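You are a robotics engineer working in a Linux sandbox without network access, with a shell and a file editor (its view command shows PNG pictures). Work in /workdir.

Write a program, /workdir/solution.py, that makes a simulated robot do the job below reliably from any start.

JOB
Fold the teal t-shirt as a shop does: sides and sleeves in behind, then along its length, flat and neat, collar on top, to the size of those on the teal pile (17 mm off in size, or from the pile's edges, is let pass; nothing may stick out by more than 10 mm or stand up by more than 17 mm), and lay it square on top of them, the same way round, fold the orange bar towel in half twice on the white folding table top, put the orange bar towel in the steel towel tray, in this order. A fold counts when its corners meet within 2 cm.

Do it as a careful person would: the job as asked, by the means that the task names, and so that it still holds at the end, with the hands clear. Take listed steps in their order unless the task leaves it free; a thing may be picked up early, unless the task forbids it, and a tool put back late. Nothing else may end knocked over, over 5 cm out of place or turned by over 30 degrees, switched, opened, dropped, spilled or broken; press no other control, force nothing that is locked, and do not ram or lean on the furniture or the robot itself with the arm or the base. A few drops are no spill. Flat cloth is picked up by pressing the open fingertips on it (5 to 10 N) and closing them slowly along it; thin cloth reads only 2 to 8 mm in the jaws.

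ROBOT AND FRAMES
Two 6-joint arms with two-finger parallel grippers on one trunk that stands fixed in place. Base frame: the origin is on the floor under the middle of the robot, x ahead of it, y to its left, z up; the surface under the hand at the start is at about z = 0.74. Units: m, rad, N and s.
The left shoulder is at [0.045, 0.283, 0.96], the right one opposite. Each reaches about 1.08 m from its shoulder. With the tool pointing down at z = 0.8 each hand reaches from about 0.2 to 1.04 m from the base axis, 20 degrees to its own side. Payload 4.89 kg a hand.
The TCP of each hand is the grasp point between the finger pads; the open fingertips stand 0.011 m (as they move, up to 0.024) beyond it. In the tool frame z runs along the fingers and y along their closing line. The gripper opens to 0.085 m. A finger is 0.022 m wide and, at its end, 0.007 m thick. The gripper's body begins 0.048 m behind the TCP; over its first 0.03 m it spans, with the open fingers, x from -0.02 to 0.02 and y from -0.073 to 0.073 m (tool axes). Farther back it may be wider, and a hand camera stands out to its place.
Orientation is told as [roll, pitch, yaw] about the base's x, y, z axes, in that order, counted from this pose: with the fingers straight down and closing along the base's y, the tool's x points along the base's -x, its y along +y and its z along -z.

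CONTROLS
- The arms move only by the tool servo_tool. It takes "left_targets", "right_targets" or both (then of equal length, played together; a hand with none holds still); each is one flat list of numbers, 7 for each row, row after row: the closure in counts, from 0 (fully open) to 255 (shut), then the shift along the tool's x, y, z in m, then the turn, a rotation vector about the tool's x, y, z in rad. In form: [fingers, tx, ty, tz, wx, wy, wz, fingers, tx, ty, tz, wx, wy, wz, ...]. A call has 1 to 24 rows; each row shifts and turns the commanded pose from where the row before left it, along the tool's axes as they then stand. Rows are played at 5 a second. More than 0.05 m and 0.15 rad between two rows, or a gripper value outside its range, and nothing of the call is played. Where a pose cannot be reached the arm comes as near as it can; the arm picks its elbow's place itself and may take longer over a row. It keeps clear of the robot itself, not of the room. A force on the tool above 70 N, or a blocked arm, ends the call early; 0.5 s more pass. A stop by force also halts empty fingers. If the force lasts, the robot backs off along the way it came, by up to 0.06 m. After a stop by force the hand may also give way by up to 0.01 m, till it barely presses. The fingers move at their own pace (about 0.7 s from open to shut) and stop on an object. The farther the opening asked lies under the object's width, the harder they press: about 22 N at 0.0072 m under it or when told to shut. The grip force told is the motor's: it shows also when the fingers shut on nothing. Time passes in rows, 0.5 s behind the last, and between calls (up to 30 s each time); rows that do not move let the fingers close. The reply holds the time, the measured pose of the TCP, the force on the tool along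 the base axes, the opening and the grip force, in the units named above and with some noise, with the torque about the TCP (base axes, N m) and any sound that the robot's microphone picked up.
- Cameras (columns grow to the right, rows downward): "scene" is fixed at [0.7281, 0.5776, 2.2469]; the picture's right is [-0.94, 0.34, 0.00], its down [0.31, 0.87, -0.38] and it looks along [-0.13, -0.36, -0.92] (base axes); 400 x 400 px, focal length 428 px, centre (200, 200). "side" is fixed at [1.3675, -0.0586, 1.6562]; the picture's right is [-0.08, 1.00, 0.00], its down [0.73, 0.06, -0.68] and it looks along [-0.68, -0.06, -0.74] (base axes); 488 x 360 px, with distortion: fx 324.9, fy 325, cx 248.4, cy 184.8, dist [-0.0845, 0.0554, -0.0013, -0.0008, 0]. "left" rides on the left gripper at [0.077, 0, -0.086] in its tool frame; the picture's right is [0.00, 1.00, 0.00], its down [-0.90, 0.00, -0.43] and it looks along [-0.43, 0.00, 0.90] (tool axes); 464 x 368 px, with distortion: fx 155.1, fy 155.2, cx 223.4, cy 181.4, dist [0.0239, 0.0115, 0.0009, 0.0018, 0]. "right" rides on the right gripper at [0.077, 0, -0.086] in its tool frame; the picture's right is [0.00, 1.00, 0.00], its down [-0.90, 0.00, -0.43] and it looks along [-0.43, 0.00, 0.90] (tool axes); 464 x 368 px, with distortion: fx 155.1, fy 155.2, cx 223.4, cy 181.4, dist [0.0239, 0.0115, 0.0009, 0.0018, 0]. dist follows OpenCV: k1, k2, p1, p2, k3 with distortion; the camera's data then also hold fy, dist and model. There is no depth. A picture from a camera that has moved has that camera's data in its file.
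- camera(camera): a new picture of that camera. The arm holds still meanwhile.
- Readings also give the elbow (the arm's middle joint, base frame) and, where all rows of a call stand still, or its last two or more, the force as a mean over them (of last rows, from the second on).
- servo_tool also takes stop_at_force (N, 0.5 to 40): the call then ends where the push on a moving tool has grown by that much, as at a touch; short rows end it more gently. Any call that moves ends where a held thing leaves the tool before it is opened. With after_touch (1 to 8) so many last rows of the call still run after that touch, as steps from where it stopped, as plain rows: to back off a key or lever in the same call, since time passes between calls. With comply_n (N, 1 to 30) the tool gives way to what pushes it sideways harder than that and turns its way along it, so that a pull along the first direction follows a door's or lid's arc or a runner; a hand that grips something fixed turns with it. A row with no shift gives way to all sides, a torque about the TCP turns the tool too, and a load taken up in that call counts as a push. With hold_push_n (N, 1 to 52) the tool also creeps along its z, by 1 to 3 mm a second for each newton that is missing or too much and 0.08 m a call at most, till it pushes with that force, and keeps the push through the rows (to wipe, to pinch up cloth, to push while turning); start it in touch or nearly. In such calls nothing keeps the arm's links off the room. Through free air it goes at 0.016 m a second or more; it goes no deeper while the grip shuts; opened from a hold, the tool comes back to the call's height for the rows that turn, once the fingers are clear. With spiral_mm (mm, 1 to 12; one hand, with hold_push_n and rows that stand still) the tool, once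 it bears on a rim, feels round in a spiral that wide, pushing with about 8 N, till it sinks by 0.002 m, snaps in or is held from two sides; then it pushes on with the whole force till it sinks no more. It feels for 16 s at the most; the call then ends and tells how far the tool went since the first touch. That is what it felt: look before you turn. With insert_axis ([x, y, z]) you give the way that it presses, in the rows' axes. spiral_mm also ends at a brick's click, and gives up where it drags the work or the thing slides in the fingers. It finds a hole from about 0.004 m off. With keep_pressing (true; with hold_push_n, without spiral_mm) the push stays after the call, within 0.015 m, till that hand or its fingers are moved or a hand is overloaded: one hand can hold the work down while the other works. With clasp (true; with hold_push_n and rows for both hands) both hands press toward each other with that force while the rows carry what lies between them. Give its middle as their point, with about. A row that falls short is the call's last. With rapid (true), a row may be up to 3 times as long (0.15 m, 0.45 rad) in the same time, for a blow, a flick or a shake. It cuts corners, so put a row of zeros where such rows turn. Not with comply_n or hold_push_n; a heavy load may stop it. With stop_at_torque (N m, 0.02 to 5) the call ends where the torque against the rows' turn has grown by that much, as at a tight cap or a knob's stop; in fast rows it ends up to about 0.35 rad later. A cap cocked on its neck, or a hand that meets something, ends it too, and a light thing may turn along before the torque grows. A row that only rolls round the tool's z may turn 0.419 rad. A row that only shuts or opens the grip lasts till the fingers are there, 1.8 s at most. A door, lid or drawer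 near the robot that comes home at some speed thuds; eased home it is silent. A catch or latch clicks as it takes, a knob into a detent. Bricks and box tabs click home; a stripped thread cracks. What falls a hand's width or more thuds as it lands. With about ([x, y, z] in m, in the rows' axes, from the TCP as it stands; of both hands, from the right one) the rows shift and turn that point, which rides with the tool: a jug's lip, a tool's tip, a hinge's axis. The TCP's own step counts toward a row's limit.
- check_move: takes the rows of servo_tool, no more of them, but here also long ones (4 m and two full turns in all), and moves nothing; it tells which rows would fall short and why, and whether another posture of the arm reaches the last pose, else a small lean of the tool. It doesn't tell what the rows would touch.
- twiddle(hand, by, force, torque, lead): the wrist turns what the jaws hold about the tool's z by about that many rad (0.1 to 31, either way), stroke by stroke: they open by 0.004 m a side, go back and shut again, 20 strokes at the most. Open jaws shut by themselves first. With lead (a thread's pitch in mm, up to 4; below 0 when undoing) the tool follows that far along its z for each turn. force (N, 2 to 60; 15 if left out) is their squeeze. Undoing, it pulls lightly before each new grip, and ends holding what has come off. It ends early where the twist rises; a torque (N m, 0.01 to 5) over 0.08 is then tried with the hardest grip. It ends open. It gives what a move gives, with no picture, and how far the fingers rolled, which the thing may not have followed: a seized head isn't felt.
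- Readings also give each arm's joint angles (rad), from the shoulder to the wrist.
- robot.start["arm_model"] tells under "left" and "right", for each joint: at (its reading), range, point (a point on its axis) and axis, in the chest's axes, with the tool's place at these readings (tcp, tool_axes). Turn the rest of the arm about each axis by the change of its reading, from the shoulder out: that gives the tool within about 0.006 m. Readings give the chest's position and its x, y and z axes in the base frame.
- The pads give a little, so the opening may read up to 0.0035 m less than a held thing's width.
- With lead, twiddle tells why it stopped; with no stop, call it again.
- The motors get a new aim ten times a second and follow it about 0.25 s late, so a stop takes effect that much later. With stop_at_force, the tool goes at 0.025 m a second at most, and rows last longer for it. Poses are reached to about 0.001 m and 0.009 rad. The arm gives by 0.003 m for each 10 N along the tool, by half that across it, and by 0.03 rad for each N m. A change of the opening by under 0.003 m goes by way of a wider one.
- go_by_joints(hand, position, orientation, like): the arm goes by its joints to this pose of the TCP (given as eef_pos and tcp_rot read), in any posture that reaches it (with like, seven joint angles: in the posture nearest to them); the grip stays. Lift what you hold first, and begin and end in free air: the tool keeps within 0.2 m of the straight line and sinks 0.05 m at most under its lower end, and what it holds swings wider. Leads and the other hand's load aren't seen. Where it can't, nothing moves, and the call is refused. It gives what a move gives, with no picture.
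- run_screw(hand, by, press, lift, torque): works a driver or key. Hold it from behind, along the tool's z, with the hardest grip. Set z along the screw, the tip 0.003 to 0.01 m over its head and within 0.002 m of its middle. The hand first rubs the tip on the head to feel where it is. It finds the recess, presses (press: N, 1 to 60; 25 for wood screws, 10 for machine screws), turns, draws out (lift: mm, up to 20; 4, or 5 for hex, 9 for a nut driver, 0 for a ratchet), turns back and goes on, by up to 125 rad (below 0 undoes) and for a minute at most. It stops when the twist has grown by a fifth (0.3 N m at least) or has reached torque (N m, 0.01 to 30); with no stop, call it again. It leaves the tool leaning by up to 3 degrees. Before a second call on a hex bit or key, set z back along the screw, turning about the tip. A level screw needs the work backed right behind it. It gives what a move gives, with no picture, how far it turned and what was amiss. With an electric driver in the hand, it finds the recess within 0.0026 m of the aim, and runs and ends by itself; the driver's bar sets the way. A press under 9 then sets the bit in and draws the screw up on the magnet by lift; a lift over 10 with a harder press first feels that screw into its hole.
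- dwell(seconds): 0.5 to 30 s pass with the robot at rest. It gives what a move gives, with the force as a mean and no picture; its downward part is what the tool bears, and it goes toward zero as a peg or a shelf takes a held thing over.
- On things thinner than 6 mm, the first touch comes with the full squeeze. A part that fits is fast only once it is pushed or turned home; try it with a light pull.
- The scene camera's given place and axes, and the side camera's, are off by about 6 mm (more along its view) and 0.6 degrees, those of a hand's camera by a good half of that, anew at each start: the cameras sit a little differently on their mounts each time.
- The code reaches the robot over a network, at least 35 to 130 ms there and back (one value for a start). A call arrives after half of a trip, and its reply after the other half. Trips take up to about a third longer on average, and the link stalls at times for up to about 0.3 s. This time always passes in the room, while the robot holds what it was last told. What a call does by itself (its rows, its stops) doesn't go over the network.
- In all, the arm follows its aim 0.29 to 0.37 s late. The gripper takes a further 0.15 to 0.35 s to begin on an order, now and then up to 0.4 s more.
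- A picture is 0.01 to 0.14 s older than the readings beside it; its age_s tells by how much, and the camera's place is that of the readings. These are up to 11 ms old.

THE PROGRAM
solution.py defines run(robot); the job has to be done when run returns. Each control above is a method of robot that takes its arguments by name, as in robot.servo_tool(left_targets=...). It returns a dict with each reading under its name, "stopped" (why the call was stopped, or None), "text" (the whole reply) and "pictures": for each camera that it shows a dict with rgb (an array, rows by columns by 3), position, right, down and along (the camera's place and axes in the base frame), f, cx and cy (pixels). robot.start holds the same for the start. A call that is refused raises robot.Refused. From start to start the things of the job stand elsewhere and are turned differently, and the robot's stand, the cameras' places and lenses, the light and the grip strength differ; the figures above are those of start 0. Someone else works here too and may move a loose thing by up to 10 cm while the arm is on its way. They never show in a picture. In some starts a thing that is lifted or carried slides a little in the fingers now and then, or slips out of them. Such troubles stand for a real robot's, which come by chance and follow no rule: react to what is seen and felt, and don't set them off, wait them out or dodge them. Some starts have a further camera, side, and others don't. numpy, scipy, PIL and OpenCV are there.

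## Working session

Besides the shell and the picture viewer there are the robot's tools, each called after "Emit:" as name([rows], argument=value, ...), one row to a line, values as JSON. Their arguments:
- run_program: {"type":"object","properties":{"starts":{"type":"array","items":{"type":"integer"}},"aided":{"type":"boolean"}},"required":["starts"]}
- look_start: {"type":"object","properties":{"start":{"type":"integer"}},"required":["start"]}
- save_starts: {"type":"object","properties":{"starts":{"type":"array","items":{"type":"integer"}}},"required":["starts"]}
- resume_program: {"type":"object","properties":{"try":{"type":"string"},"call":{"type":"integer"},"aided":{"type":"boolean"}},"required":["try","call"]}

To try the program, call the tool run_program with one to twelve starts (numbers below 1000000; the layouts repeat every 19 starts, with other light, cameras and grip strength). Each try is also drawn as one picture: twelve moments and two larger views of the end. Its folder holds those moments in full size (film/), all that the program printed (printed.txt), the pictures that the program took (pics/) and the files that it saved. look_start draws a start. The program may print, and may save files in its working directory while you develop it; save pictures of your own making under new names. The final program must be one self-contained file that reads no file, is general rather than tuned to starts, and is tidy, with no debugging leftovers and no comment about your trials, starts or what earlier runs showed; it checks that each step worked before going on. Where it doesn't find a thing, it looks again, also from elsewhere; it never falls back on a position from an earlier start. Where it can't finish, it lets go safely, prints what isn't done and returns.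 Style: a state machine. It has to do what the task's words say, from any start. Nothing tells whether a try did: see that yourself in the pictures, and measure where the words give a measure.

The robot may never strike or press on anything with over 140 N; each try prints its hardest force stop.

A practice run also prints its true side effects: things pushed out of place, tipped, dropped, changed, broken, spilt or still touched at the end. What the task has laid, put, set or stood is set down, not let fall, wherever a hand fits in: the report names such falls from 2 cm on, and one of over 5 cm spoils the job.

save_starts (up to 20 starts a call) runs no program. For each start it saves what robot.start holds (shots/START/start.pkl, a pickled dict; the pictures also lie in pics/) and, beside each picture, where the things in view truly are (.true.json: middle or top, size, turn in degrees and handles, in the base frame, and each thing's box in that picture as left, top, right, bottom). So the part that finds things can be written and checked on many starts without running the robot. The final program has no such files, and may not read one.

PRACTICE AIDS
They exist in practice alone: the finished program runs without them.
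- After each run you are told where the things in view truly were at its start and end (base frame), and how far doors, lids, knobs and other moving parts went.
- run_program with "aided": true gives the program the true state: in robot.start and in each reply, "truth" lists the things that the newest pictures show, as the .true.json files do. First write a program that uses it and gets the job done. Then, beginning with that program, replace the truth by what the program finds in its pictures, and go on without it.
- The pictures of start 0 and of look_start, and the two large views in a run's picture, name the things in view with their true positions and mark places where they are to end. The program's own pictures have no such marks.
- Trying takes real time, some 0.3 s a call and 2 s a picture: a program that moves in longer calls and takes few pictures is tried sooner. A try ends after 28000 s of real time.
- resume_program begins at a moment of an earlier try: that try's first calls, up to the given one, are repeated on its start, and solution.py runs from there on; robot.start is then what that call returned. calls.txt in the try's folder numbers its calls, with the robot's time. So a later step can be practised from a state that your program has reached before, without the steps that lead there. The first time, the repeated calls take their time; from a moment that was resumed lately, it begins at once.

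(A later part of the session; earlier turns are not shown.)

```bash
cd /workdir; L="[384467, 372064, 404690, 219213, 119980, 508475, 621679, 769881, 277104, 635335, 815877, 263043]"; cat dev/sk.py; cat dev/vw.py; cat dev/tc.py; python dev/sk.py 027 "$L"; python dev/tc.py 027 "$L"; python dev/vw.py 027 "$L" INSPECT_STACK:-1:0:0.0008 6
```

```text
"""sk.py RUN starts: pose of the print and outline of each stack in the true pile's frame (mm; +right = near-hand side)"""
import sys; sys.path.insert(0,'dev')
from vw import *
def measure(run,s,k=-1):
    T=truth(s%19); LL=[l for l in looks(run,s) if 'STACK' in l['state'] and l['state']!='STACK_SHIRT']
    if not LL: return None
    p=T['folded teal t-shirt']; c=np.array(p['centre'][:2]); a=np.radians(p['yaw']+90); u=np.array([np.cos(a),np.sin(a)]); res=0.0005; R=[]; ims=[]
    for f in LL[k]['files']:
        im,ok=warp(load(f),c,u,-0.16,0.16,0.14,0.797,res); im=im.clip(0,255); ims.append(im)
        w=np.median(im.reshape(-1,3)[im.reshape(-1,3).min(1)>=np.percentile(im.min(2),85)],axis=0); n=im/w
        t=cv2.GaussianBlur((n[...,1]-n[...,0])/(n[...,1]+n[...,0]+0.08),(0,0),1.5); m=(t>0.4*np.median(t[t>0.17])).astype(np.uint8)
        C=max(cv2.findContours(m,cv2.RETR_EXTERNAL,cv2.CHAIN_APPROX_NONE)[0],key=cv2.contourArea); full=cv2.drawContours(m*0,[C],-1,1,-1)
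        g=n[...,0]*cv2.erode(full,np.ones((41,41),np.uint8)); hi=np.percentile(g[g>0],99.5); lo=np.median(g[g>0]); L=g>(0.45*hi+0.55*lo)
        ys,xs=np.nonzero(L); X=xs*res-0.14; Y=0.16-ys*res
        cx,cy=X.mean(),Y.mean()
        best=max(np.radians(np.arange(-12,12,0.25)),key=lambda th:(np.histogram((Y-cy)*np.cos(th)+(X-cx)*np.sin(th),bins=np.arange(-.08,.08,.001))[0]**2).sum())
        P=C[:,0]; PX=P[:,0]*res-0.14; PY=0.16-P[:,1]*res
        def side(y0,y1): q=PX[(PY>y0)&(PY<y1)]; return q.min(),q.max()
        e=np.percentile(PY,3)
        R.append([cx,cy,np.degrees(best)/1000,*side(0.03,0.1),*side(e+0.015,e+0.04),PY.min(),PY.max()])
    return 1000*np.mean(R,0),ims
if __name__=='__main__':
    for run,S in zip(sys.argv[1::2],sys.argv[2::2]):
        for s in eval(S):
            r=measure(run,s)
            if r is None: continue
            r=r[0]; L=open(f'runs/{run}_start{s}/log.txt').read() if os.path.exists(f'runs/{run}_start{s}/log.txt') else ''; sl=re.findall(r'slope early (\S+) short (\S+)',L); tz=re.findall(r'TRUTH teal.* (0\.\d+)\n',L)
            print(run,'%4d L%2d'%(s,s%19),'print x%5.1f y%5.1f cw%5.1f | collar %4.0f %4.0f w%4.0f c%4.0f| fold %4.0f %4.0f w%4.0f c%4.0f| len %4.0f %4.0f %4.0f'%(*r[:5],r[4]-r[3],(r[4]+r[3])/2,*r[5:7],r[6]-r[5],(r[6]+r[5])/2,*r[7:],r[8]-r[7]),*(sl[-1] if sl else ''),*tz[-1:],L.split('\n')[0][:90] if run>'013' else '')
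"""vw.py RUN starts what [out]: what = list of (STATE, k[, j]) -> k-th look logged in that state; drawn from above"""
import sys,glob,re; sys.path.insert(0,'dev')
from tmpl import *
def looks_by_height(run,s):
    import runpy
    global GG
    GG=globals().get('GG') or runpy.run_path('/tmp/cur.py')
    F=[f for f in sorted(glob.glob(f'runs/{run}_start{s}/pics/*.png')) if '/000_' not in f]; J=[json.load(open(f[:-3]+'json')) for f in F]
    tray=np.array(truth(s%19)['towel tray']['top'][:2]); out=[]; i=0
    while i<len(F)-1:
        a,b=J[i],J[i+1]; z=a['position'][2]
        if F[i][-8:]!=F[i+1][-8:] or abs(z-b['position'][2])>0.03 or np.dot(a['right'],b['right'])>-0.7: i+=1; continue
        c=(np.array(a['position'][:2])+b['position'][:2])/2
        name=min({'FIND_THINGS':1.265,'FOLD_FIRST_SIDE':1.164,'FOLD_SECOND_SIDE':1.043,'pile':1.061,'STACK':1.076,'SLIDE_TOWEL':1.122,'FOLD_TOWEL_ONCE':1.022,'FOLD_TOWEL_TWICE':0.993,'tray':1.054}.items(),key=lambda kv:abs(kv[1]-max(z,b['position'][2])))[0]
        l=dict(state='INSPECT',prev=name,files=(F[i],F[i+1]),fit=None)
        if name=='STACK' and np.linalg.norm(c-truth(s%19)['folded teal t-shirt']['centre'][:2])<0.08: l.update(state='INSPECT_STACK')
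        if name=='FOLD_TOWEL_TWICE' and np.linalg.norm(c-tray)<0.1: l.update(state='INSPECT_TRAY',prev='LAY_TOWEL')
        elif name in('FOLD_TOWEL_TWICE','FOLD_TOWEL_ONCE','FOLD_SECOND_SIDE','SLIDE_TOWEL'):
            shirt='SIDE' in name
            shape=GG['shirt_shape'](GG['FOLDED_SIDE'],GG['FOLDED_SIDE']) if shirt else GG['box_shape'](GG['TOWEL_SIZE']*((0.5,0.5) if 'TWICE' in name else (1,0.5)))
            try:
                B=[min(GG['TopView']([load(f)],c,0.34,0.744,0.002).blobs('teal' if shirt else 'orange'),key=lambda b:np.linalg.norm(b.centre-c)) for f in l['files']]
                m=np.mean([b.centre for b in B],0); f=GG['best_fit'](np.vstack([b.points[::2]-b.centre+m for b in B]),shape,np.radians([0,180] if shirt else [0,90]))
                l.update(fit=(f.origin,f.angle),size=np.ptp(f.local,axis=0))
            except ValueError: pass
        out.append(l); i+=2
    return out
import functools,os
@functools.cache
def looks(run,s):
    if not os.path.exists(f'runs/{run}_start{s}/log.txt'): return looks_by_height(run,s)
    L=open(f'runs/{run}_start{s}/log.txt').read().split('\n'); F=[f for f in sorted(glob.glob(f'runs/{run}_start{s}/pics/*.png')) if '/000_' not in f]
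    out=[]; prev=state=None
    for i,l in enumerate(L):
        if re.match(r'^[A-Z_]+ t=',l): prev,state=state,l.split()[0]
        if l.strip().startswith('pics'):
            a,b=map(int,l.split()[1:3]); fit=next((x for x in L[i+1:i+3] if x.strip().startswith('fit')),None)
            if fit: m=re.match(r'\s*fit \[(.*?)\] (\S+)',fit); fit=(np.array(m[1].split(),float),np.radians(float(m[2])))
            out.append(dict(state=state,prev=prev,files=(F[a],F[b]),fit=fit))
    return out
def tile(run,s,name,k,j=0,res=0.001):
    T=truth(s%19); LL=[l for l in looks(run,s) if l['state']==name or (l['prev']==name and l['state'].startswith('INSPECT'))]
    if name in ('INSPECT_STACK','INSPECT_TRAY'): LL=[l for l in LL if l['state']==name]
    size={'INSPECT_STACK':(0.15,0.13),'INSPECT_TRAY':(0.15,0.13),'FOLD_TOWEL_TWICE':(0.12,0.1),'FOLD_TOWEL_ONCE':(0.19,0.1),'SLIDE_TOWEL':(0.19,0.16),'FOLD_FIRST_SIDE':(0.25,0.28),'FIND_THINGS':(0.25,0.28)}.get(name,(0.25,0.13))
    try: l=LL[k]
    except IndexError: return np.zeros((len(np.arange(size[0],-size[0],-res)),len(np.arange(-size[1],size[1],res)),3),np.uint8)
    box=None; z=0.745
    if name=='INSPECT_STACK': p=T['folded teal t-shirt']; c=p['centre'][:2]; a=np.radians(p['yaw']+90); box=(0.1145,0.0945); z=0.796
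    elif name=='INSPECT_TRAY': p=T['towel tray']; c=p['top'][:2]; a=np.radians(p['yaw'])
    elif l['fit'] is None: c=np.array(load(l['files'][0])['position'][:2]); a=0
    else:
        c,a=l['fit']
        if 'TOWEL' not in name: c=c+0.22*np.array([np.cos(a),np.sin(a)])
    u=np.array([np.cos(a),np.sin(a)])
    im,ok=warp(load(l['files'][j]),np.array(c),u,-size[0],size[0],size[1],z,res); im=np.ascontiguousarray(im.clip(0,255).astype(np.uint8))
    if box:
        q=lambda s,t:(int((t+size[1])/res),int((size[0]-s)/res)); cv2.rectangle(im,q(box[0],-box[1]),q(-box[0],box[1]),(255,0,0),1)
    cv2.putText(im,str(s),(4,16),0,0.6,(255,0,0),2); return im
if __name__=='__main__':
    run=sys.argv[1]; S=eval(sys.argv[2]); rows=[]; per=int(sys.argv[4]) if len(sys.argv)>4 else 6
    for w in sys.argv[3].split(','):
        p=w.split(':'); ims=[tile(run,s,p[0],int(p[1]) if len(p)>1 else 0,int(p[2]) if len(p)>2 else 0,float(p[3]) if len(p)>3 else 0.001) for s in S]
        while len(ims)%per: ims.append(ims[0]*0)
        rows+=[np.hstack(ims[i:i+per]) for i in range(0,len(ims),per)]
    W=max(r.shape[1] for r in rows); save('dev/o.png',np.vstack([np.pad(r,((0,0),(0,W-r.shape[1]),(0,0))) for r in rows]))
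"""tc.py RUN starts ...: outline fit of the towel in the tray"""
import sys; sys.path.insert(0,'dev')
from vw import *
import runpy; G=runpy.run_path('/tmp/cur.py')
for run,S in zip(sys.argv[1::2],sys.argv[2::2]):
  for s in eval(S):
    LL=[l for l in looks(run,s) if l['state']=='INSPECT_TRAY']
    if not LL: continue
    c=np.array(truth(s%19)['towel tray']['top'][:2])
    B=[G['largest'](G['TopView']([load(f)],c,0.34,0.748).blobs('orange')) for f in LL[-1]['files']]
    m=np.mean([b.centre for b in B],0); P=np.vstack([b.points[::3]-b.centre+m for b in B])
    f=G['best_fit'](P,G['box_shape'](G['TOWEL_SIZE']/2),np.radians([0,45,90,-45]))
    hull=np.mean([1-b.area/np.prod(cv2.minAreaRect(b.points.astype(np.float32))[1]) for b in B])
    print(run,s,'err %.1f'%(1000*f.error),'size',(1000*np.ptp(f.local,axis=0)).round(),'unfilled %.3f'%hull)
027 384467 L 2 print x -4.6 y -4.2 cw -5.2 | collar -101   90 w 190 c  -6| fold  -81   86 w 167 c   2| len -115  122  236 
027 372064 L 6 print x  0.4 y -2.6 cw -2.6 | collar  -83   88 w 171 c   2| fold  -77   83 w 160 c   3| len -110  116  227 
027 404690 L 9 print x  3.5 y -2.8 cw -0.8 | collar  -95   94 w 189 c  -0| fold  -81   86 w 167 c   2| len -110  121  231 
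027 219213 L10 print x -1.0 y -4.4 cw -1.9 | collar  -99  113 w 212 c   7| fold  -86   83 w 169 c  -2| len -118  124  242 
027 119980 L14 print x  0.1 y -4.4 cw -0.9 | collar  -87   90 w 177 c   1| fold  -79   82 w 161 c   1| len -108  115  223 
027 508475 L16 print x  6.5 y 14.0 cw -0.2 | collar  -83   89 w 172 c   3| fold  -77   80 w 157 c   1| len -107  118  226 
027 621679 L18 print x  0.7 y -4.2 cw -4.6 | collar  -97   85 w 182 c  -6| fold  -78   85 w 164 c   3| len -114  119  233 
027 769881 L 1 print x -0.9 y -7.4 cw -3.2 | collar -102   90 w 192 c  -6| fold  -85   84 w 168 c  -0| len -115  116  232 
027 277104 L 8 print x  6.8 y -2.7 cw -3.3 | collar -104   96 w 200 c  -4| fold  -83   82 w 166 c  -0| len -115  122  237 
027 635335 L13 print x  7.4 y  2.9 cw  1.6 | collar  -87  115 w 202 c  14| fold  -85   85 w 170 c   0| len -112  121  233 
027 815877 L17 print x  0.3 y-10.0 cw -0.9 | collar  -99   94 w 194 c  -2| fold  -82   82 w 164 c   0| len -118  117  234 
027 263043 L 7 print x  5.9 y -2.0 cw -0.9 | collar  -87  101 w 188 c   7| fold  -80   85 w 165 c   2| len -113  121  234 
027 384467 err 1.0 size [174. 134.] unfilled 0.050
027 372064 err 2.0 size [173. 131.] unfilled 0.065
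027 404690 err 1.2 size [175. 131.] unfilled 0.041
027 219213 err 3.7 size [181. 138.] unfilled 0.041
027 119980 err 2.0 size [167. 130.] unfilled 0.040
027 508475 err 3.3 size [167. 126.] unfilled 0.050
027 621679 err 2.1 size [167. 129.] unfilled 0.033
027 769881 err 1.2 size [173. 131.] unfilled 0.037
027 277104 err 1.0 size [173. 133.] unfilled 0.039
027 635335 err 1.5 size [177. 134.] unfilled 0.042
027 815877 err 1.8 size [177. 136.] unfilled 0.052
027 263043 err 1.7 size [177. 134.] unfilled 0.036
```

View /workdir/dev/o.png

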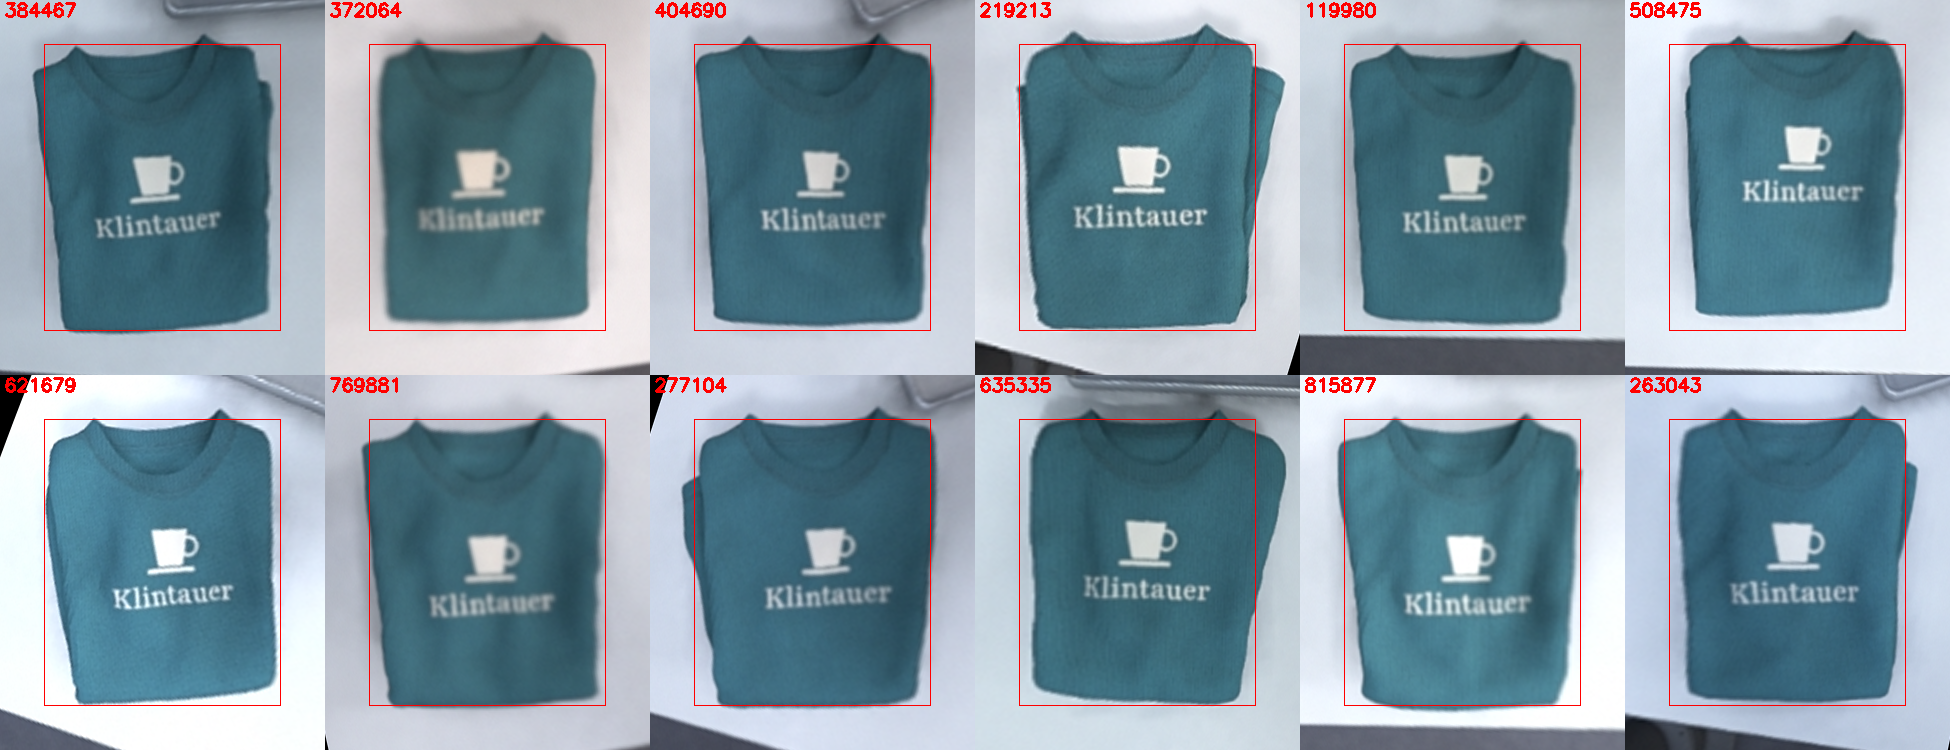

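```bash
cd /workdir; L="[384467, 372064, 404690, 219213, 119980, 508475, 621679, 769881, 277104, 635335, 815877, 263043]"; python dev/vw.py 027 "$L" FOLD_SECOND_SIDE:0:0:0.0009 6; cp dev/o.png dev/o_strip.png; python dev/vw.py 027 "$L" FOLD_TOWEL_TWICE:0:0:0.0008,INSPECT_TRAY:-1:0:0.0009 6; cp dev/o.png dev/o_towel.png; python dev/vw.py 027 "$L" INSPECT_STACK:0:0:0.0008 6; cp dev/o.png dev/o_first.png; cat dev/x12.py; cat dev/sw.py
```

```text
TRAILS = {"0": [], "A": [(0.235, -0.04), (0.215, 0.012), (0.16, 0.024)], "B": [(0.255, -0.04), (0.245, 0.016), (0.155, 0.028)],
          "C": [(0.275, -0.04), (0.265, 0.03), (0.155, 0.042)]}


def prepare():
    plain = Fingers.carry

    def shots(self, tag):
        self.arms.picture("left"); self.arms.picture("right")
        note("   LAYPICS", tag, PICS[0] - 2, PICS[0] - 1)
        truth(self.arms, "teal t-shirt"); truth(self.arms, "folded teal t-shirt")

    real_descent = Slope.descent

    def descent(self):
        fingers, order = JOB[0].fingers, V.get("order", "BB")
        for k, name in enumerate(order):
            globals()["TRAIL"] = TRAILS[name]
            goals = real_descent(self)
            first = 0
            if k in (1, 2) and TRAIL:
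                first = 3
                fingers.arms.go({h: goals[h][:3] for h in HANDS}, 0.025, MOST_LEAN + 0.05)
                shots(fingers, name + " trail")
            fingers.arms.go({h: goals[h][first:-2] for h in HANDS}, 0.025, MOST_LEAN + 0.05)
            shots(fingers, name + " taut")
            if k == len(order) - 1:
                return {h: goals[h][-2:] for h in HANDS}
            fingers.arms.go({h: goals[h][-2:-1] for h in HANDS}, 0.025, MOST_LEAN + 0.05)
            shots(fingers, name + " low")
            up = [self.poses(b, self.short, z) for b, z in ((0.14, 0.19), (0.225, 0.26), (0.225, 0.255), (0.225, 0.25))]
            fingers.arms.go({h: [u[h] for u in up] for h in HANDS}, 0.033, MOST_LEAN + 0.05)
            show(fingers.arms, "up")
    Slope.descent = descent
    JOB = [None]
    spy(Job, "aim_at_pile", lambda s, o: JOB.__setitem__(0, s))

    def inspect_stack(self):
        self.stack = self.pile.to_local(self.eyes.cloth(self.pile.origin, "teal", PILE_TOP + 0.012, 0.284))
        truth(self.arms, "folded teal t-shirt")
        return State.DONE if self.patted else State.PAT_STACK
    Job.inspect_stack = inspect_stack
"""sw.py RUN starts: edges of the strip (mm, about the print's middle; + = near-hand side) and of the stack, side by side"""
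import sys; sys.path.insert(0,'dev')
from vw import *
def outline(f,c,u,z,half,res=0.0005):
    im,ok=warp(load(f),c,u,-half,half,0.14,z,res); im=im.clip(0,255)
    w=np.median(im.reshape(-1,3)[im.reshape(-1,3).min(1)>=np.percentile(im.min(2),85)],axis=0); n=im/w
    t=cv2.GaussianBlur((n[...,1]-n[...,0])/(n[...,1]+n[...,0]+0.08),(0,0),1.5); m=(t>0.4*np.median(t[t>0.17])).astype(np.uint8)
    C=max(cv2.findContours(m,cv2.RETR_EXTERNAL,cv2.CHAIN_APPROX_NONE)[0],key=cv2.contourArea); full=cv2.drawContours(m*0,[C],-1,1,-1)
    g=n[...,0]*cv2.erode(full,np.ones((41,41),np.uint8)); hi=np.percentile(g[g>0],99.7); lo=np.median(g[g>0]); L=g>(0.45*hi+0.55*lo)
    ys,xs=np.nonzero(L); P=C[:,0]
    return P[:,0]*res-0.14,half-P[:,1]*res,(xs*res-0.14).mean(),(half-ys*res).mean()
def edges(files,c,u,z,half,stations):
    R=[]
    for f in files:
        X,Y,cx,cy=outline(f,c,u,z,half); r=[]
        for y in stations:
            q=X[np.abs(Y-y)<0.006]-cx; r.append((q.min(),q.max()) if len(q) else (np.nan,np.nan))
        R.append(r)
    return 1000*np.mean(R,0)
A=[];B=[]
for run,S in zip(sys.argv[1::2],sys.argv[2::2]):
  for s in eval(S):
    LL=looks(run,s); l=[l for l in LL if l['prev']=='FOLD_SECOND_SIDE'][-1]; c,a=l['fit']; u=np.array([np.cos(a),np.sin(a)])
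    e=edges(l['files'],c+0.22*u,u,0.747,0.26,np.array([0.015,0.08,0.22,0.3,0.36,0.4])-0.22)
    p=truth(s%19)['folded teal t-shirt']; a=np.radians(p['yaw']+90); u=np.array([np.cos(a),np.sin(a)])
    k=edges([l for l in LL if l['state']=='INSPECT_STACK'][-1]['files'],np.array(p['centre'][:2]),u,0.797,0.16,[-0.09,-0.04,0,0.03,0.055,0.08])
    A.append(e);B.append(k)
    print(run,'%4d'%s,'strip',*['%4.0f/%3.0f'%tuple(x) for x in e],'| stack',*['%4.0f/%3.0f'%tuple(x) for x in k])
for n,f in (('mean',np.nanmean),('sd  ',np.nanstd)): print(n,'    strip',*['%4.0f/%3.0f'%tuple(x) for x in f(A,0)],'| stack',*['%4.0f/%3.0f'%tuple(x) for x in f(B,0)])
```

View /workdir/dev/o_strip.png

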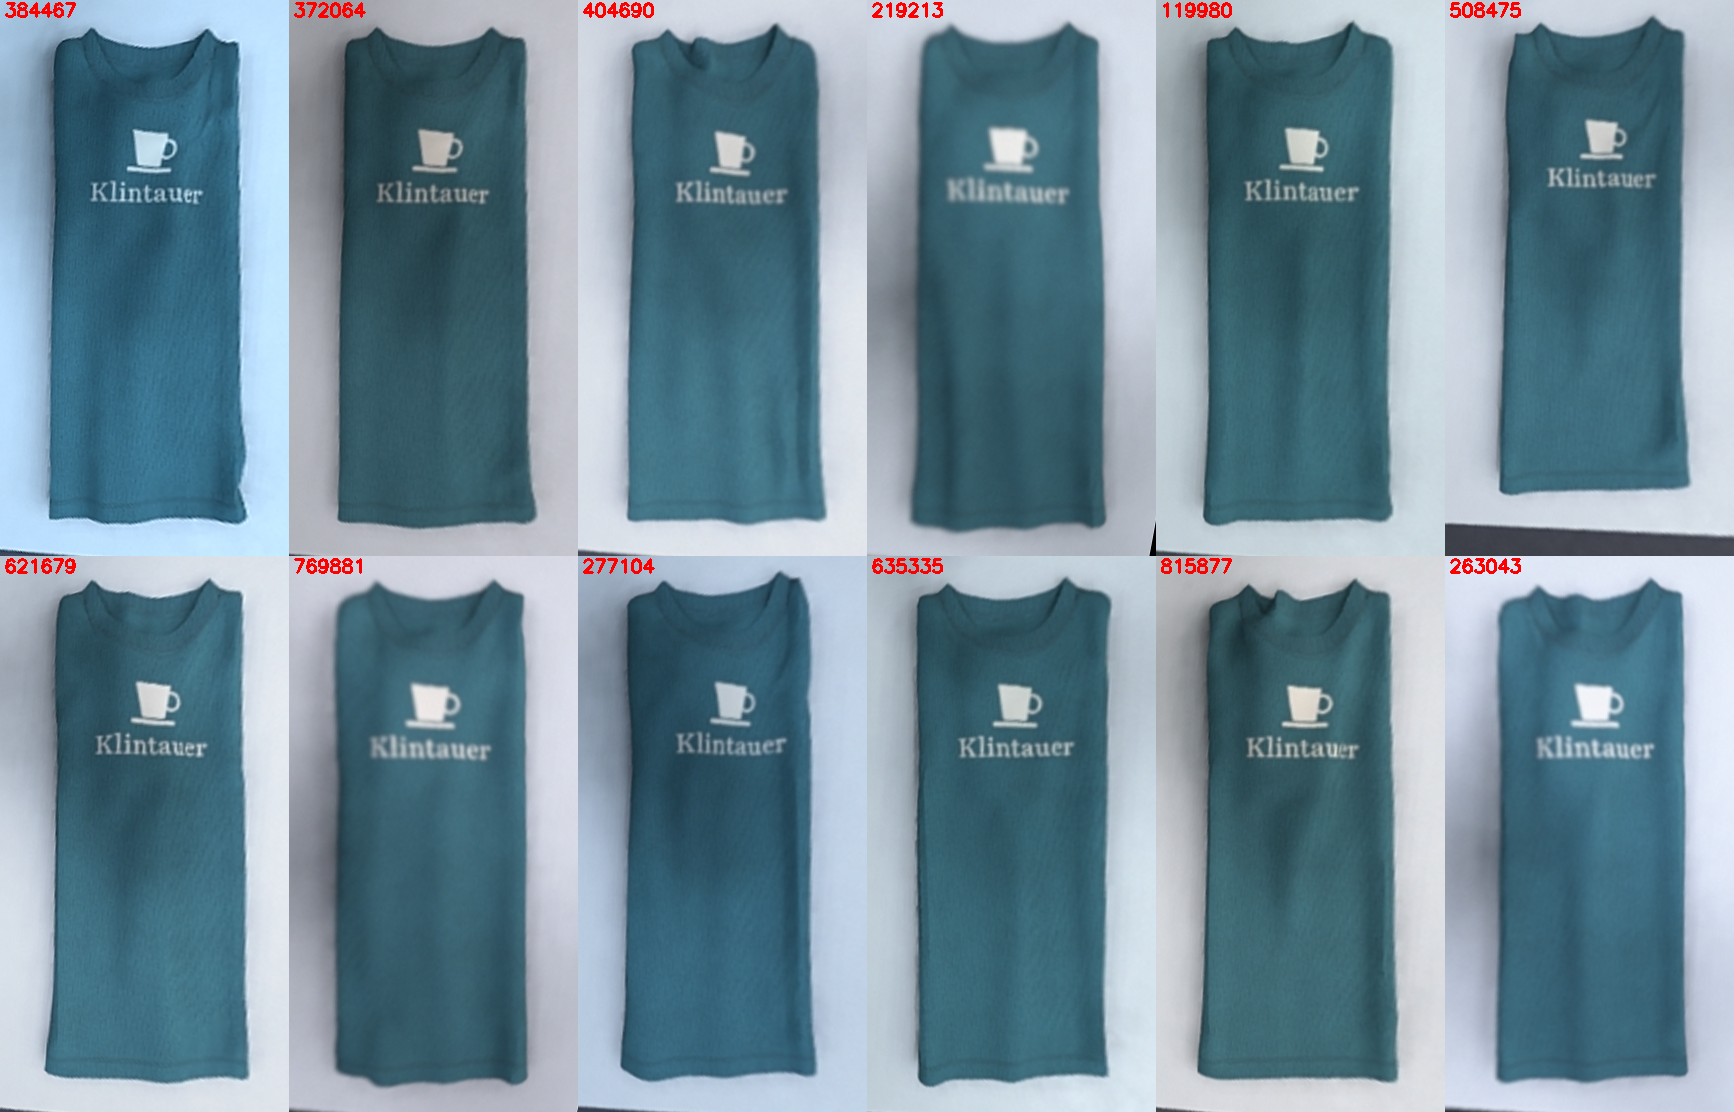

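View /workdir/dev/o_towel.png

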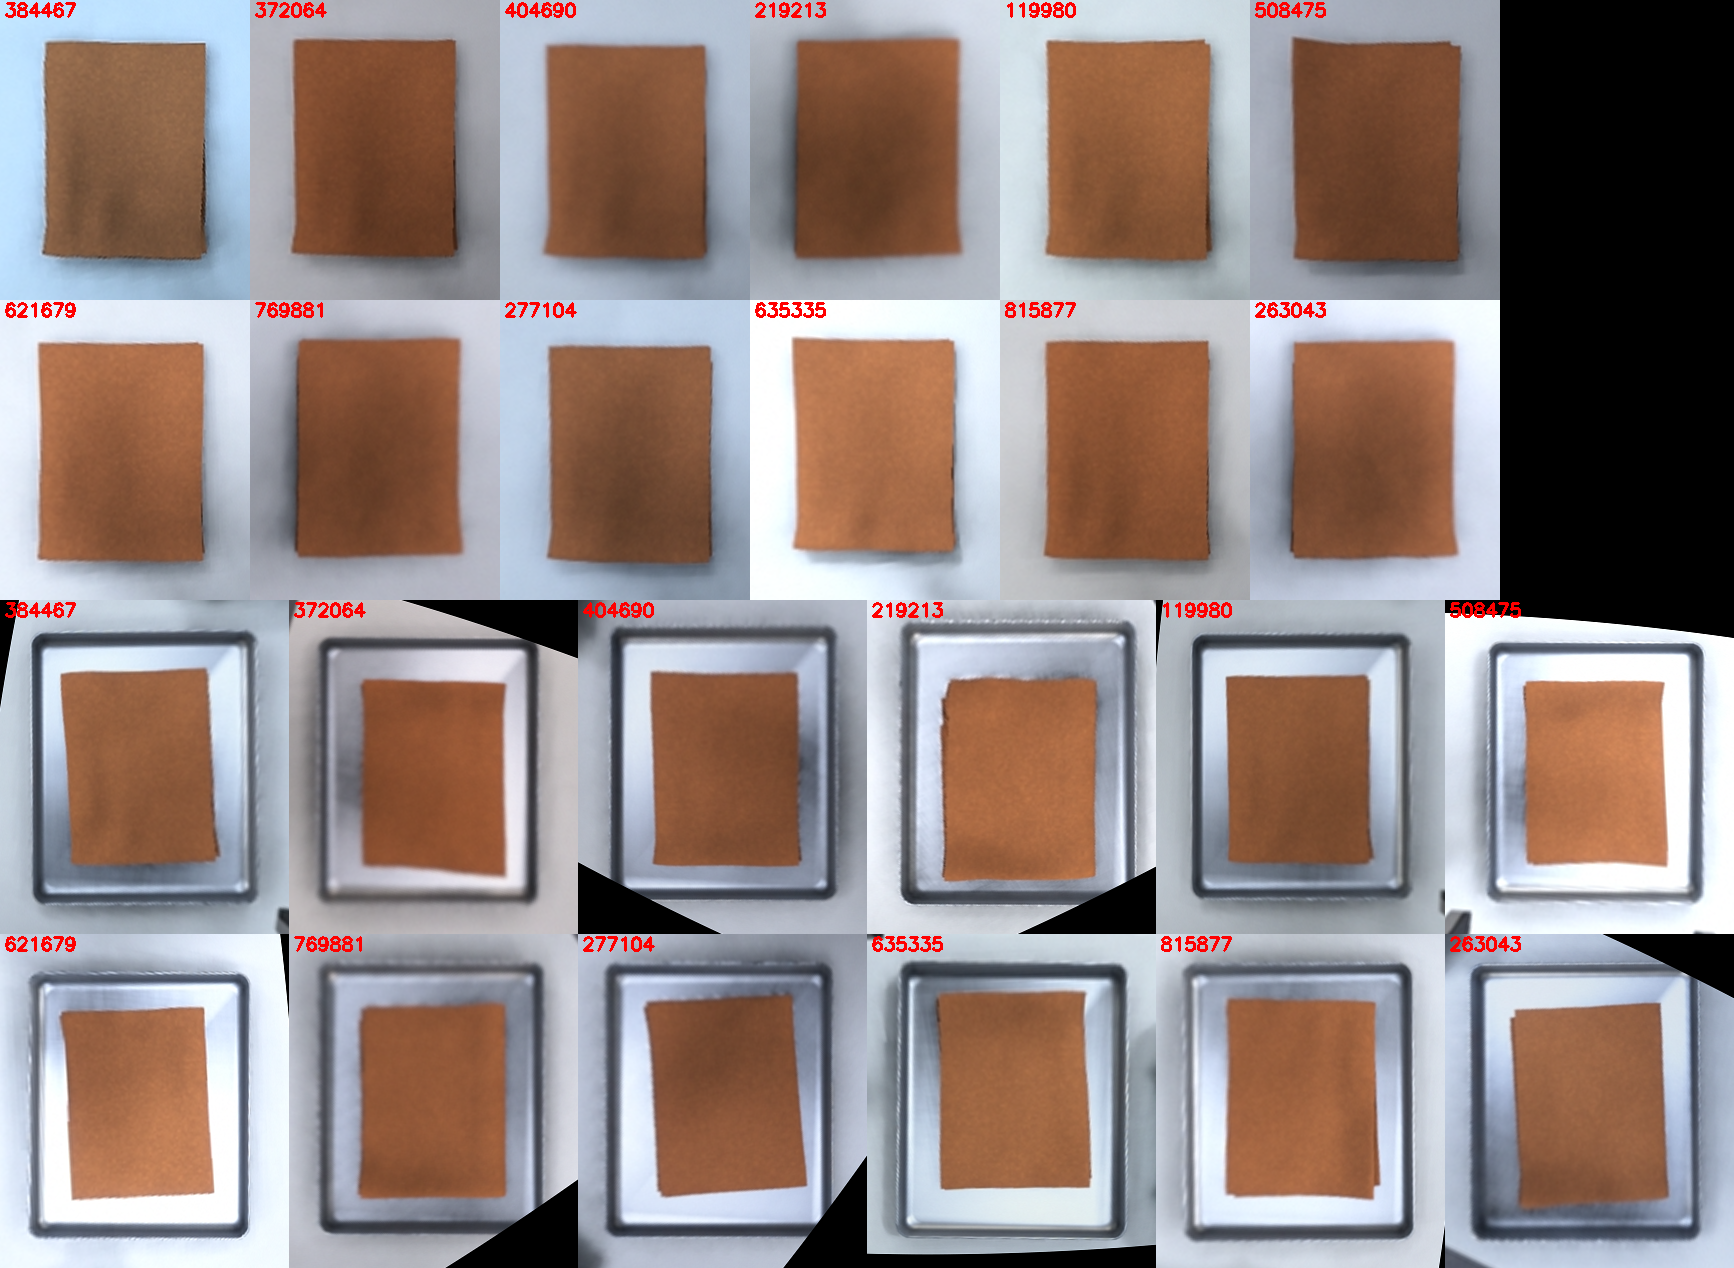

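View /workdir/dev/o_first.png

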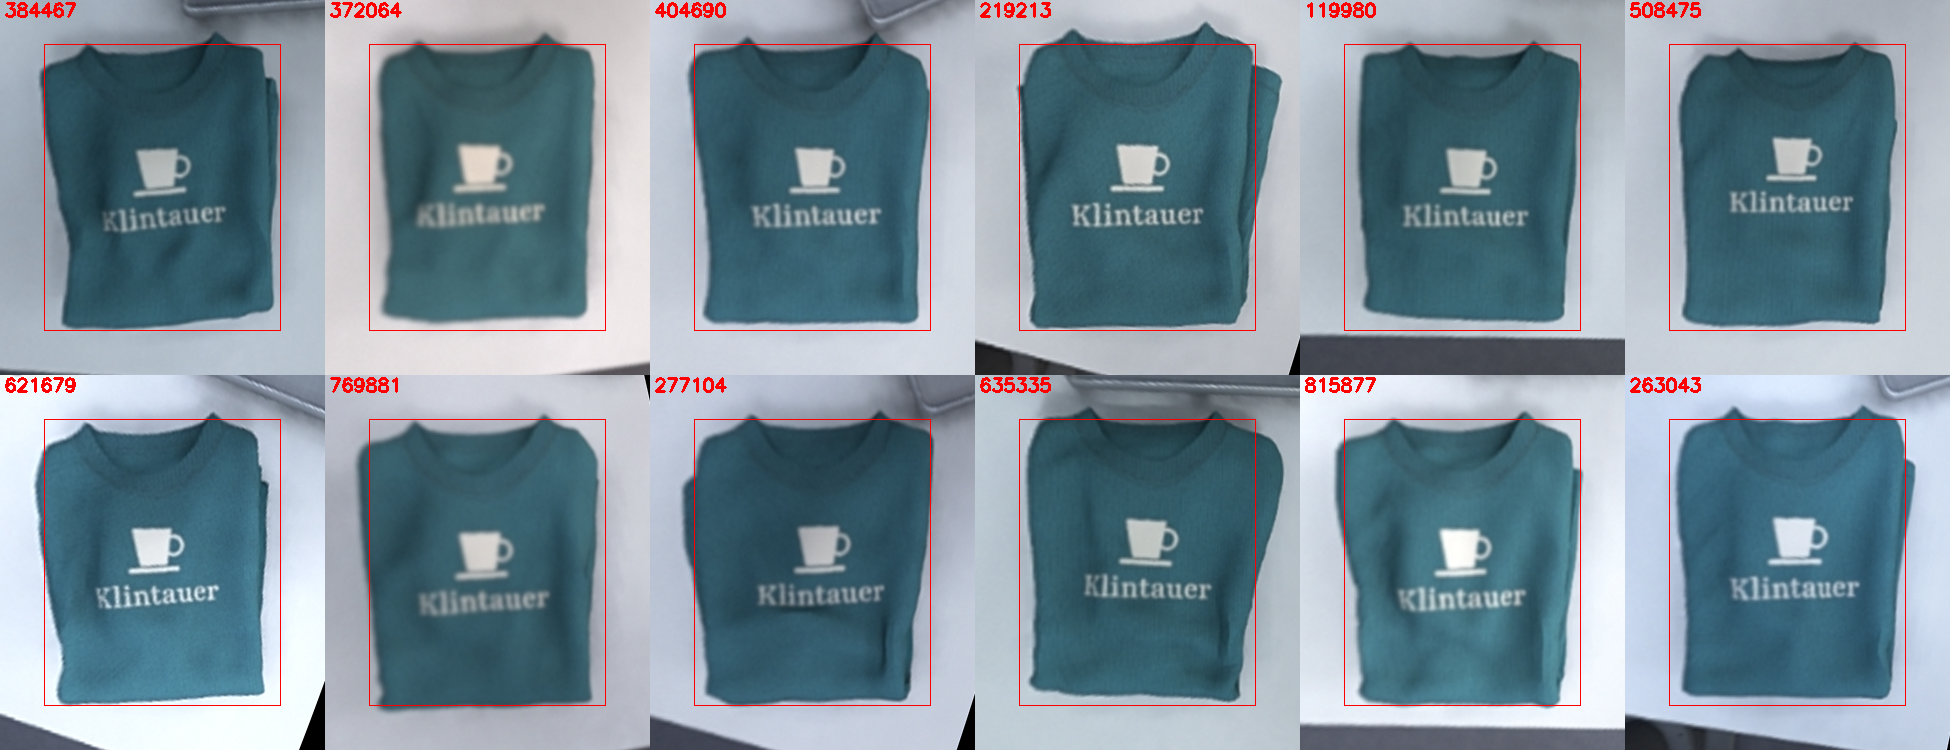

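```bash
cd /workdir; for d in runs/027_*; do echo $d $(stat -c %y $(ls -tr $d/pics/*.png | head -1) | cut -c12-19) $(stat -c %y $(ls -tr $d/pics/*.png | tail -1) | cut -c12-19) $(stat -c %y $d/film.png | cut -c12-19); done; cmp solution.py dev/final_b.py && echo same; grep -n "#\|open(\|truth\|import " solution.py; python -m pyflakes solution.py 2>&1 | head; cat dev/motion.py
```

```text
runs/027_start119980 00:00:00 00:00:00 00:00:00
runs/027_start219213 00:00:00 00:00:00 00:00:00
runs/027_start263043 00:00:00 00:00:00 00:00:00
runs/027_start277104 00:00:00 00:00:00 00:00:00
runs/027_start372064 00:00:00 00:00:00 00:00:00
runs/027_start384467 00:00:00 00:00:00 00:00:00
runs/027_start404690 00:00:00 00:00:00 00:00:00
runs/027_start508475 00:00:00 00:00:00 00:00:00
runs/027_start621679 00:00:00 00:00:00 00:00:00
runs/027_start635335 00:00:00 00:00:00 00:00:00
runs/027_start769881 00:00:00 00:00:00 00:00:00
runs/027_start815877 00:00:00 00:00:00 00:00:00
same
5:from collections import Counter
6:from contextlib import suppress
7:from enum import Enum, auto
8:from typing import NamedTuple
10:import cv2
11:import numpy as np
12:from scipy.optimize import least_squares
13:from scipy.spatial import cKDTree
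14:from scipy.spatial.transform import Rotation
python3.13: No module named pyflakes
"""Folds the t-shirt onto its pile, then folds the towel twice and lays it in the tray.

All cloth is folded the same way: it is pinched on the crease, lifted till the flap hangs, and laid down over the flap.
"""
from collections import Counter
from contextlib import suppress
from enum import Enum, auto
from typing import NamedTuple

import cv2
import numpy as np
from scipy.optimize import least_squares
from scipy.spatial import cKDTree
from scipy.spatial.transform import Rotation

HANDS = ("left", "right")
SIDE = {"left": 1.0, "right": -1.0}
UP = np.array([0.0, 0.0, 1.0])
TOOL_DOWN = np.diag([-1.0, 1.0, -1.0])
TABLE = 0.74
HOVER = 0.87
TIP = 0.024
OPEN_TIP_RISE = 0.013
OPEN = 0.085
RADII = np.array([0.055, 0.06, 0.04, 0.042, 0.042, 0.042, 0.03, 0.028, 0.012])
CLEARANCE = np.where(np.minimum.outer(np.arange(9), np.arange(9)) >= 4, 0.036, 0.05)
YAW, LEAN, WIDTH, FIRM = 3, slice(4, 6), 6, 7


def unit(v):
    return v / np.maximum(np.linalg.norm(v, axis=-1, keepdims=True), 1e-9)


def heading(v):
    return float(np.arctan2(v[1], v[0]))


def direction(angle):
    return np.array([np.cos(angle), np.sin(angle)])


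def leftward(v):
    return np.array([-v[1], v[0]])


def wrap(angle, period=2 * np.pi):
    return (angle + period / 2) % period - period / 2


def other(hand):
    return HANDS[hand == "left"]


def hand_for(xy):
    return HANDS[int(xy[1] < 0)]


def closing_yaw(line, near=0.0):
    """The yaw nearest to near at which the fingers close along line."""
    return near + wrap(heading(line) - np.pi / 2 - near, np.pi)


def pose(xy, z, yaw, width, lean=(0.0, 0.0), firm=0.0):
    """Fingertips, yaw, the wrist's lean (rad, toward x and y), opening, and how firmly to keep that lean."""
    return np.array([xy[0], xy[1], z, yaw, lean[0], lean[1], width, firm], float)


def tilting(lean):
    return Rotation.from_rotvec(np.cross(UP, np.insert(lean, 2, 0.0, axis=-1)))


def tool_axes(poses):
    return (tilting(poses[..., LEAN]) * Rotation.from_rotvec(poses[..., YAW, None] * UP)).as_matrix() @ TOOL_DOWN


def posture(hand, tip, axes):
    """Capsules round an arm's links, its spare reach, and how near its wrist is to locking."""
    base = np.array([0.06, 0.42 * SIDE[hand], 0.96])
    upper, fore = 0.425, 0.392
    tx, ty, tz = axes[..., 0], axes[..., 1], axes[..., 2]
    wrist = tip - 0.266 * tz
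    d = wrist - base
    swing = np.arctan2(d[:, 1], d[:, 0]) + SIDE[hand] * np.arcsin(np.minimum(0.134 / np.hypot(d[:, 0], d[:, 1]), 1))
    ahead = np.stack([np.cos(swing), np.sin(swing), 0 * swing], -1)
    inward = SIDE[hand] * np.cross(ahead, UP)
    link = unit(SIDE[hand] * np.cross(inward, tz))
    end = wrist - 0.1 * link
    out, high = ((end - base) * ahead).sum(-1), end[:, 2] - base[2]
    span = np.hypot(out, high)
    rise = np.arctan2(high, out) + np.arccos(np.clip((span ** 2 + upper ** 2 - fore ** 2) / (2 * span * upper), -1, 1))
    elbow = base + upper * (np.cos(rise)[:, None] * ahead + np.sin(rise)[:, None] * UP)
    knuckle = tip - 0.1 * tz
    links = [(base + 0.138 * inward, elbow + 0.138 * inward), (elbow + 0.02 * inward, elbow + 0.15 * inward),
             (elbow + 0.007 * inward, end - 0.127 * inward), (end - 0.147 * inward, end), (end - 0.02 * link, wrist),
             (wrist - 0.025 * tz, tip - 0.11 * tz), (knuckle - 0.04 * ty, knuckle + 0.04 * ty),
             (tip - 0.12 * tz, tip - 0.115 * tz + 0.077 * tx), (knuckle, tip - 0.012 * tz)]
    spare = np.minimum(upper + fore - span, span - 0.22)
    return np.stack([np.stack(ends, 1) for ends in links], 1), spare, np.abs((inward * tz).sum(-1))


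def gaps(one, two):
    """Distances between all capsules of two arms, row by row."""
    p, u = one[:, :, None, 0], one[:, :, None, 1] - one[:, :, None, 0]
    q, v = two[:, None, :, 0], two[:, None, :, 1] - two[:, None, :, 0]
    w = p - q
    a, b, c, d, e = (u * u).sum(-1), (u * v).sum(-1), (v * v).sum(-1), (u * w).sum(-1), (v * w).sum(-1)
    s = np.clip((b * e - c * d) / np.maximum(a * c - b * b, 1e-12), 0, 1)
    t = np.clip((b * s + e) / c, 0, 1)
    s = np.clip((b * t - d) / a, 0, 1)
    return np.linalg.norm(w + s[..., None] * u - t[..., None] * v, axis=-1) - RADII[:, None] - RADII


def shortfalls(paths, most_lean):
    """Row by row, by how many metres the arms miss their reach, their clearances and the allowed lean."""
    misses, capsules = [], []
    for hand in HANDS:
        path = paths[hand]
        arm, spare, locking = posture(hand, path[:, :3], tool_axes(path))
        lowest = (arm[:, 5:8, :, 2].min(-1) - RADII[5:8]).min(-1)
        misses += [0.014 - spare, 0.1 * (locking - 0.92), path[:, 2] + 0.005 - lowest,
                   0.2 * (np.linalg.norm(path[:, LEAN], axis=1) - most_lean)]
        capsules.append(arm)
    misses.append(np.linalg.norm(np.maximum(CLEARANCE - gaps(*capsules), 0), axis=(1, 2)))
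    return np.maximum(np.stack(misses, 1), 0)


def most_turn(a, b):
    """An upper bound on the angle through which the tool turns between two poses."""
    return np.linalg.norm(b[3:6] - a[3:6]) * np.sqrt(1 + max(np.linalg.norm(a[LEAN]), np.linalg.norm(b[LEAN])) / 2)


def interpolate(start, goals, step):
    """Both hands' poses row by row through their goals; a hand with fewer goals waits."""
    paths = {hand: [start[hand]] for hand in HANDS}
    for k in range(max(map(len, goals.values()))):
        legs = {}
        for hand in HANDS:
            here = paths[hand][-1]
            legs[hand] = (here, goals[hand][k] if k < len(goals.get(hand, ())) else here)
        rows = max(max(np.linalg.norm(b[:3] - a[:3]) / step, most_turn(a, b) / 0.145, 1) for a, b in legs.values())
        for hand, (a, b) in legs.items():
            paths[hand] += list(np.linspace(a, b, int(np.ceil(rows - 1e-6)) + 1)[1:])
    return {hand: np.array(path) for hand, path in paths.items()}


class Plan:
    """A move through goals in which the wrists lean just enough to reach and to keep clear of each other."""

    def __init__(self, start, goals, step=0.045, most_lean=0.9):
        self.hands, self.most_lean = list(goals), most_lean
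        self.paths = self.wished = interpolate(start, goals, step)
        self.cost = 0.0
        if self.shortfall() > 0:
            rows = len(self.wished["left"]) - 1
            self.shape = (rows, len(self.hands), 2)
            fit = least_squares(self.strain, np.zeros(np.prod(self.shape)), self.slopes, max_nfev=40, ftol=1e-3)
            self.paths, self.cost = self.leaned(fit.x), fit.cost
        self.feasible = self.shortfall() < 0.004

    def shortfall(self):
        return shortfalls(self.paths, self.most_lean)[1:].max()

    def leaned(self, x):
        paths = {hand: path.copy() for hand, path in self.wished.items()}
        for i, hand in enumerate(self.hands):
            paths[hand][1:, LEAN] += x.reshape(self.shape)[:, i]
        return paths

    def row_strain(self, x):
        parts = [400 * shortfalls(self.leaned(x), self.most_lean)[1:]]
        for i, hand in enumerate(self.hands):
            extra, wished = x.reshape(self.shape)[:, i], self.wished[hand][1:]
            along_jaws = (extra * direction(wished[:, YAW] + np.pi / 2).T).sum(1)
            parts += [extra * (1 + 7 * wished[:, FIRM, None] ** 3), (60 * wished[:, FIRM] ** 3 * along_jaws)[:, None]]
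        return np.hstack(parts)

    def strain(self, x):
        return np.concatenate([self.row_strain(x).ravel(), 4 * np.diff(x.reshape(self.shape), axis=0, prepend=0).ravel()])

    def slopes(self, x):
        rows, width = self.shape[0], 2 * self.shape[1]
        here = self.row_strain(x)
        slopes = np.zeros((rows, here.shape[1], rows, width))
        for k in range(width):
            nudged = x.copy()
            nudged[k::width] += 1e-5
            slopes[np.arange(rows), :, np.arange(rows), k] = (self.row_strain(nudged) - here) / 1e-5
        return np.vstack([slopes.reshape(here.size, x.size), 4 * (np.eye(x.size) - np.eye(x.size, k=-width))])

    def end(self):
        return {hand: path[-1] for hand, path in self.paths.items()}


class Trouble(Exception):
    """A step did not go as planned."""


class Arms:
    """Keeps the commanded pose of both hands and turns paths into servo rows."""

    def __init__(self, robot):
        self.robot, self.reply, self.at = robot, robot.start, {}
        for hand in HANDS:
            self.at[hand] = pose((0, 0), 0, 0, 0 if self.reply[hand + "_grip_force"] > 5 else self.width(hand))
            self.at[hand] = self.measured(hand)

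    def width(self, hand):
        return self.reply[hand + "_grip_width"]

    def squeeze(self, hand):
        return self.reply[hand + "_grip_force"]

    def push(self, hand):
        return self.reply[hand + "_wrist_force"][2]

    def measured(self, hand):
        axes = Rotation.from_euler("xyz", self.reply[hand + "_tcp_rot"]).as_matrix() @ TOOL_DOWN
        tip = np.array(self.reply[hand + "_eef_pos"]) + TIP * axes[:, 2]
        lean = -unit(axes[:2, 2]) * np.arccos(np.clip(-axes[2, 2], -1, 1))
        yaw = heading(-(tilting(lean).inv().as_matrix() @ axes)[:, 0])
        return pose(tip, tip[2], yaw, self.at[hand][WIDTH], lean)

    def play(self, paths, **options):
        """Plays paths that begin at the commanded pose; returns whether they were played to the end."""
        fine = interpolate(self.at, {hand: list(path[1:]) for hand, path in paths.items()}, 0.046)
        rows = {}
        for hand in paths:
            axes = tool_axes(fine[hand])
            back = axes[:-1].transpose(0, 2, 1)
            shifts = (back @ np.diff(fine[hand][:, :3] - TIP * axes[..., 2], axis=0)[..., None])[..., 0]
            closure = np.clip(255 * (1 - fine[hand][1:, WIDTH] / OPEN), 0, 255)
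            rows[hand] = np.column_stack([closure, shifts, Rotation.from_matrix(back @ axes[1:]).as_rotvec()]).round(6)
        count = len(fine["left"]) - 1
        for first in range(0, count, 24):
            targets = {hand + "_targets": rows[hand][first:first + 24].ravel().tolist() for hand in paths}
            self.reply = self.robot.servo_tool(**targets, **options)
            cut_short = bool(self.reply["stopped"]) or "out of reach" in self.reply["text"]
            for hand in paths:
                self.at[hand] = fine[hand][min(first + 24, count)].copy()
                if cut_short:
                    self.at[hand] = self.measured(hand)
                elif "hold_push_n" in options:
                    self.at[hand][2] = self.measured(hand)[2] - 0.0003 * max(self.push(hand), 0)
            if cut_short:
                return False
        return True

    def go(self, goals, step=0.045, most_lean=0.9, **options):
        """Moves through the goals; open hands go on when cloth that they merely brushed is told to have left them."""
        for _ in range(3):
            plan = Plan(self.at, goals, step, most_lean)
            if not plan.feasible:
                raise Trouble("a move is out of reach")
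            if self.play({hand: plan.paths[hand] for hand in goals}, **options):
                return
            if "left the tool" not in (self.reply["stopped"] or "") or any(self.at[hand][WIDTH] == 0 for hand in goals):
                break
        raise Trouble(self.reply["stopped"] or "a move fell short")

    def changed(self, hand, by=(0, 0, 0), width=None):
        """The hand's commanded pose, shifted or with another opening."""
        new = self.at[hand].copy()
        new[:3] += by
        new[WIDTH] = new[WIDTH] if width is None else width
        return new

    def raised(self, hand):
        """The hand's commanded pose, lifted clear of all that lies on the table."""
        return self.changed(hand, UP * max(0, HOVER - self.at[hand][2]))

    def picture(self, camera):
        self.reply = {**self.reply, **self.robot.camera(camera=camera)}
        return self.reply["pictures"][camera]

    def park(self, hands=HANDS):
        goals = {hand: [self.raised(hand), pose((0.45, 0.5 * SIDE[hand]), 1.02, 0, OPEN)] for hand in hands}
        if any(np.abs(goals[hand][1] - self.at[hand]).max() > 0.01 for hand in hands):
            self.go(goals)
```

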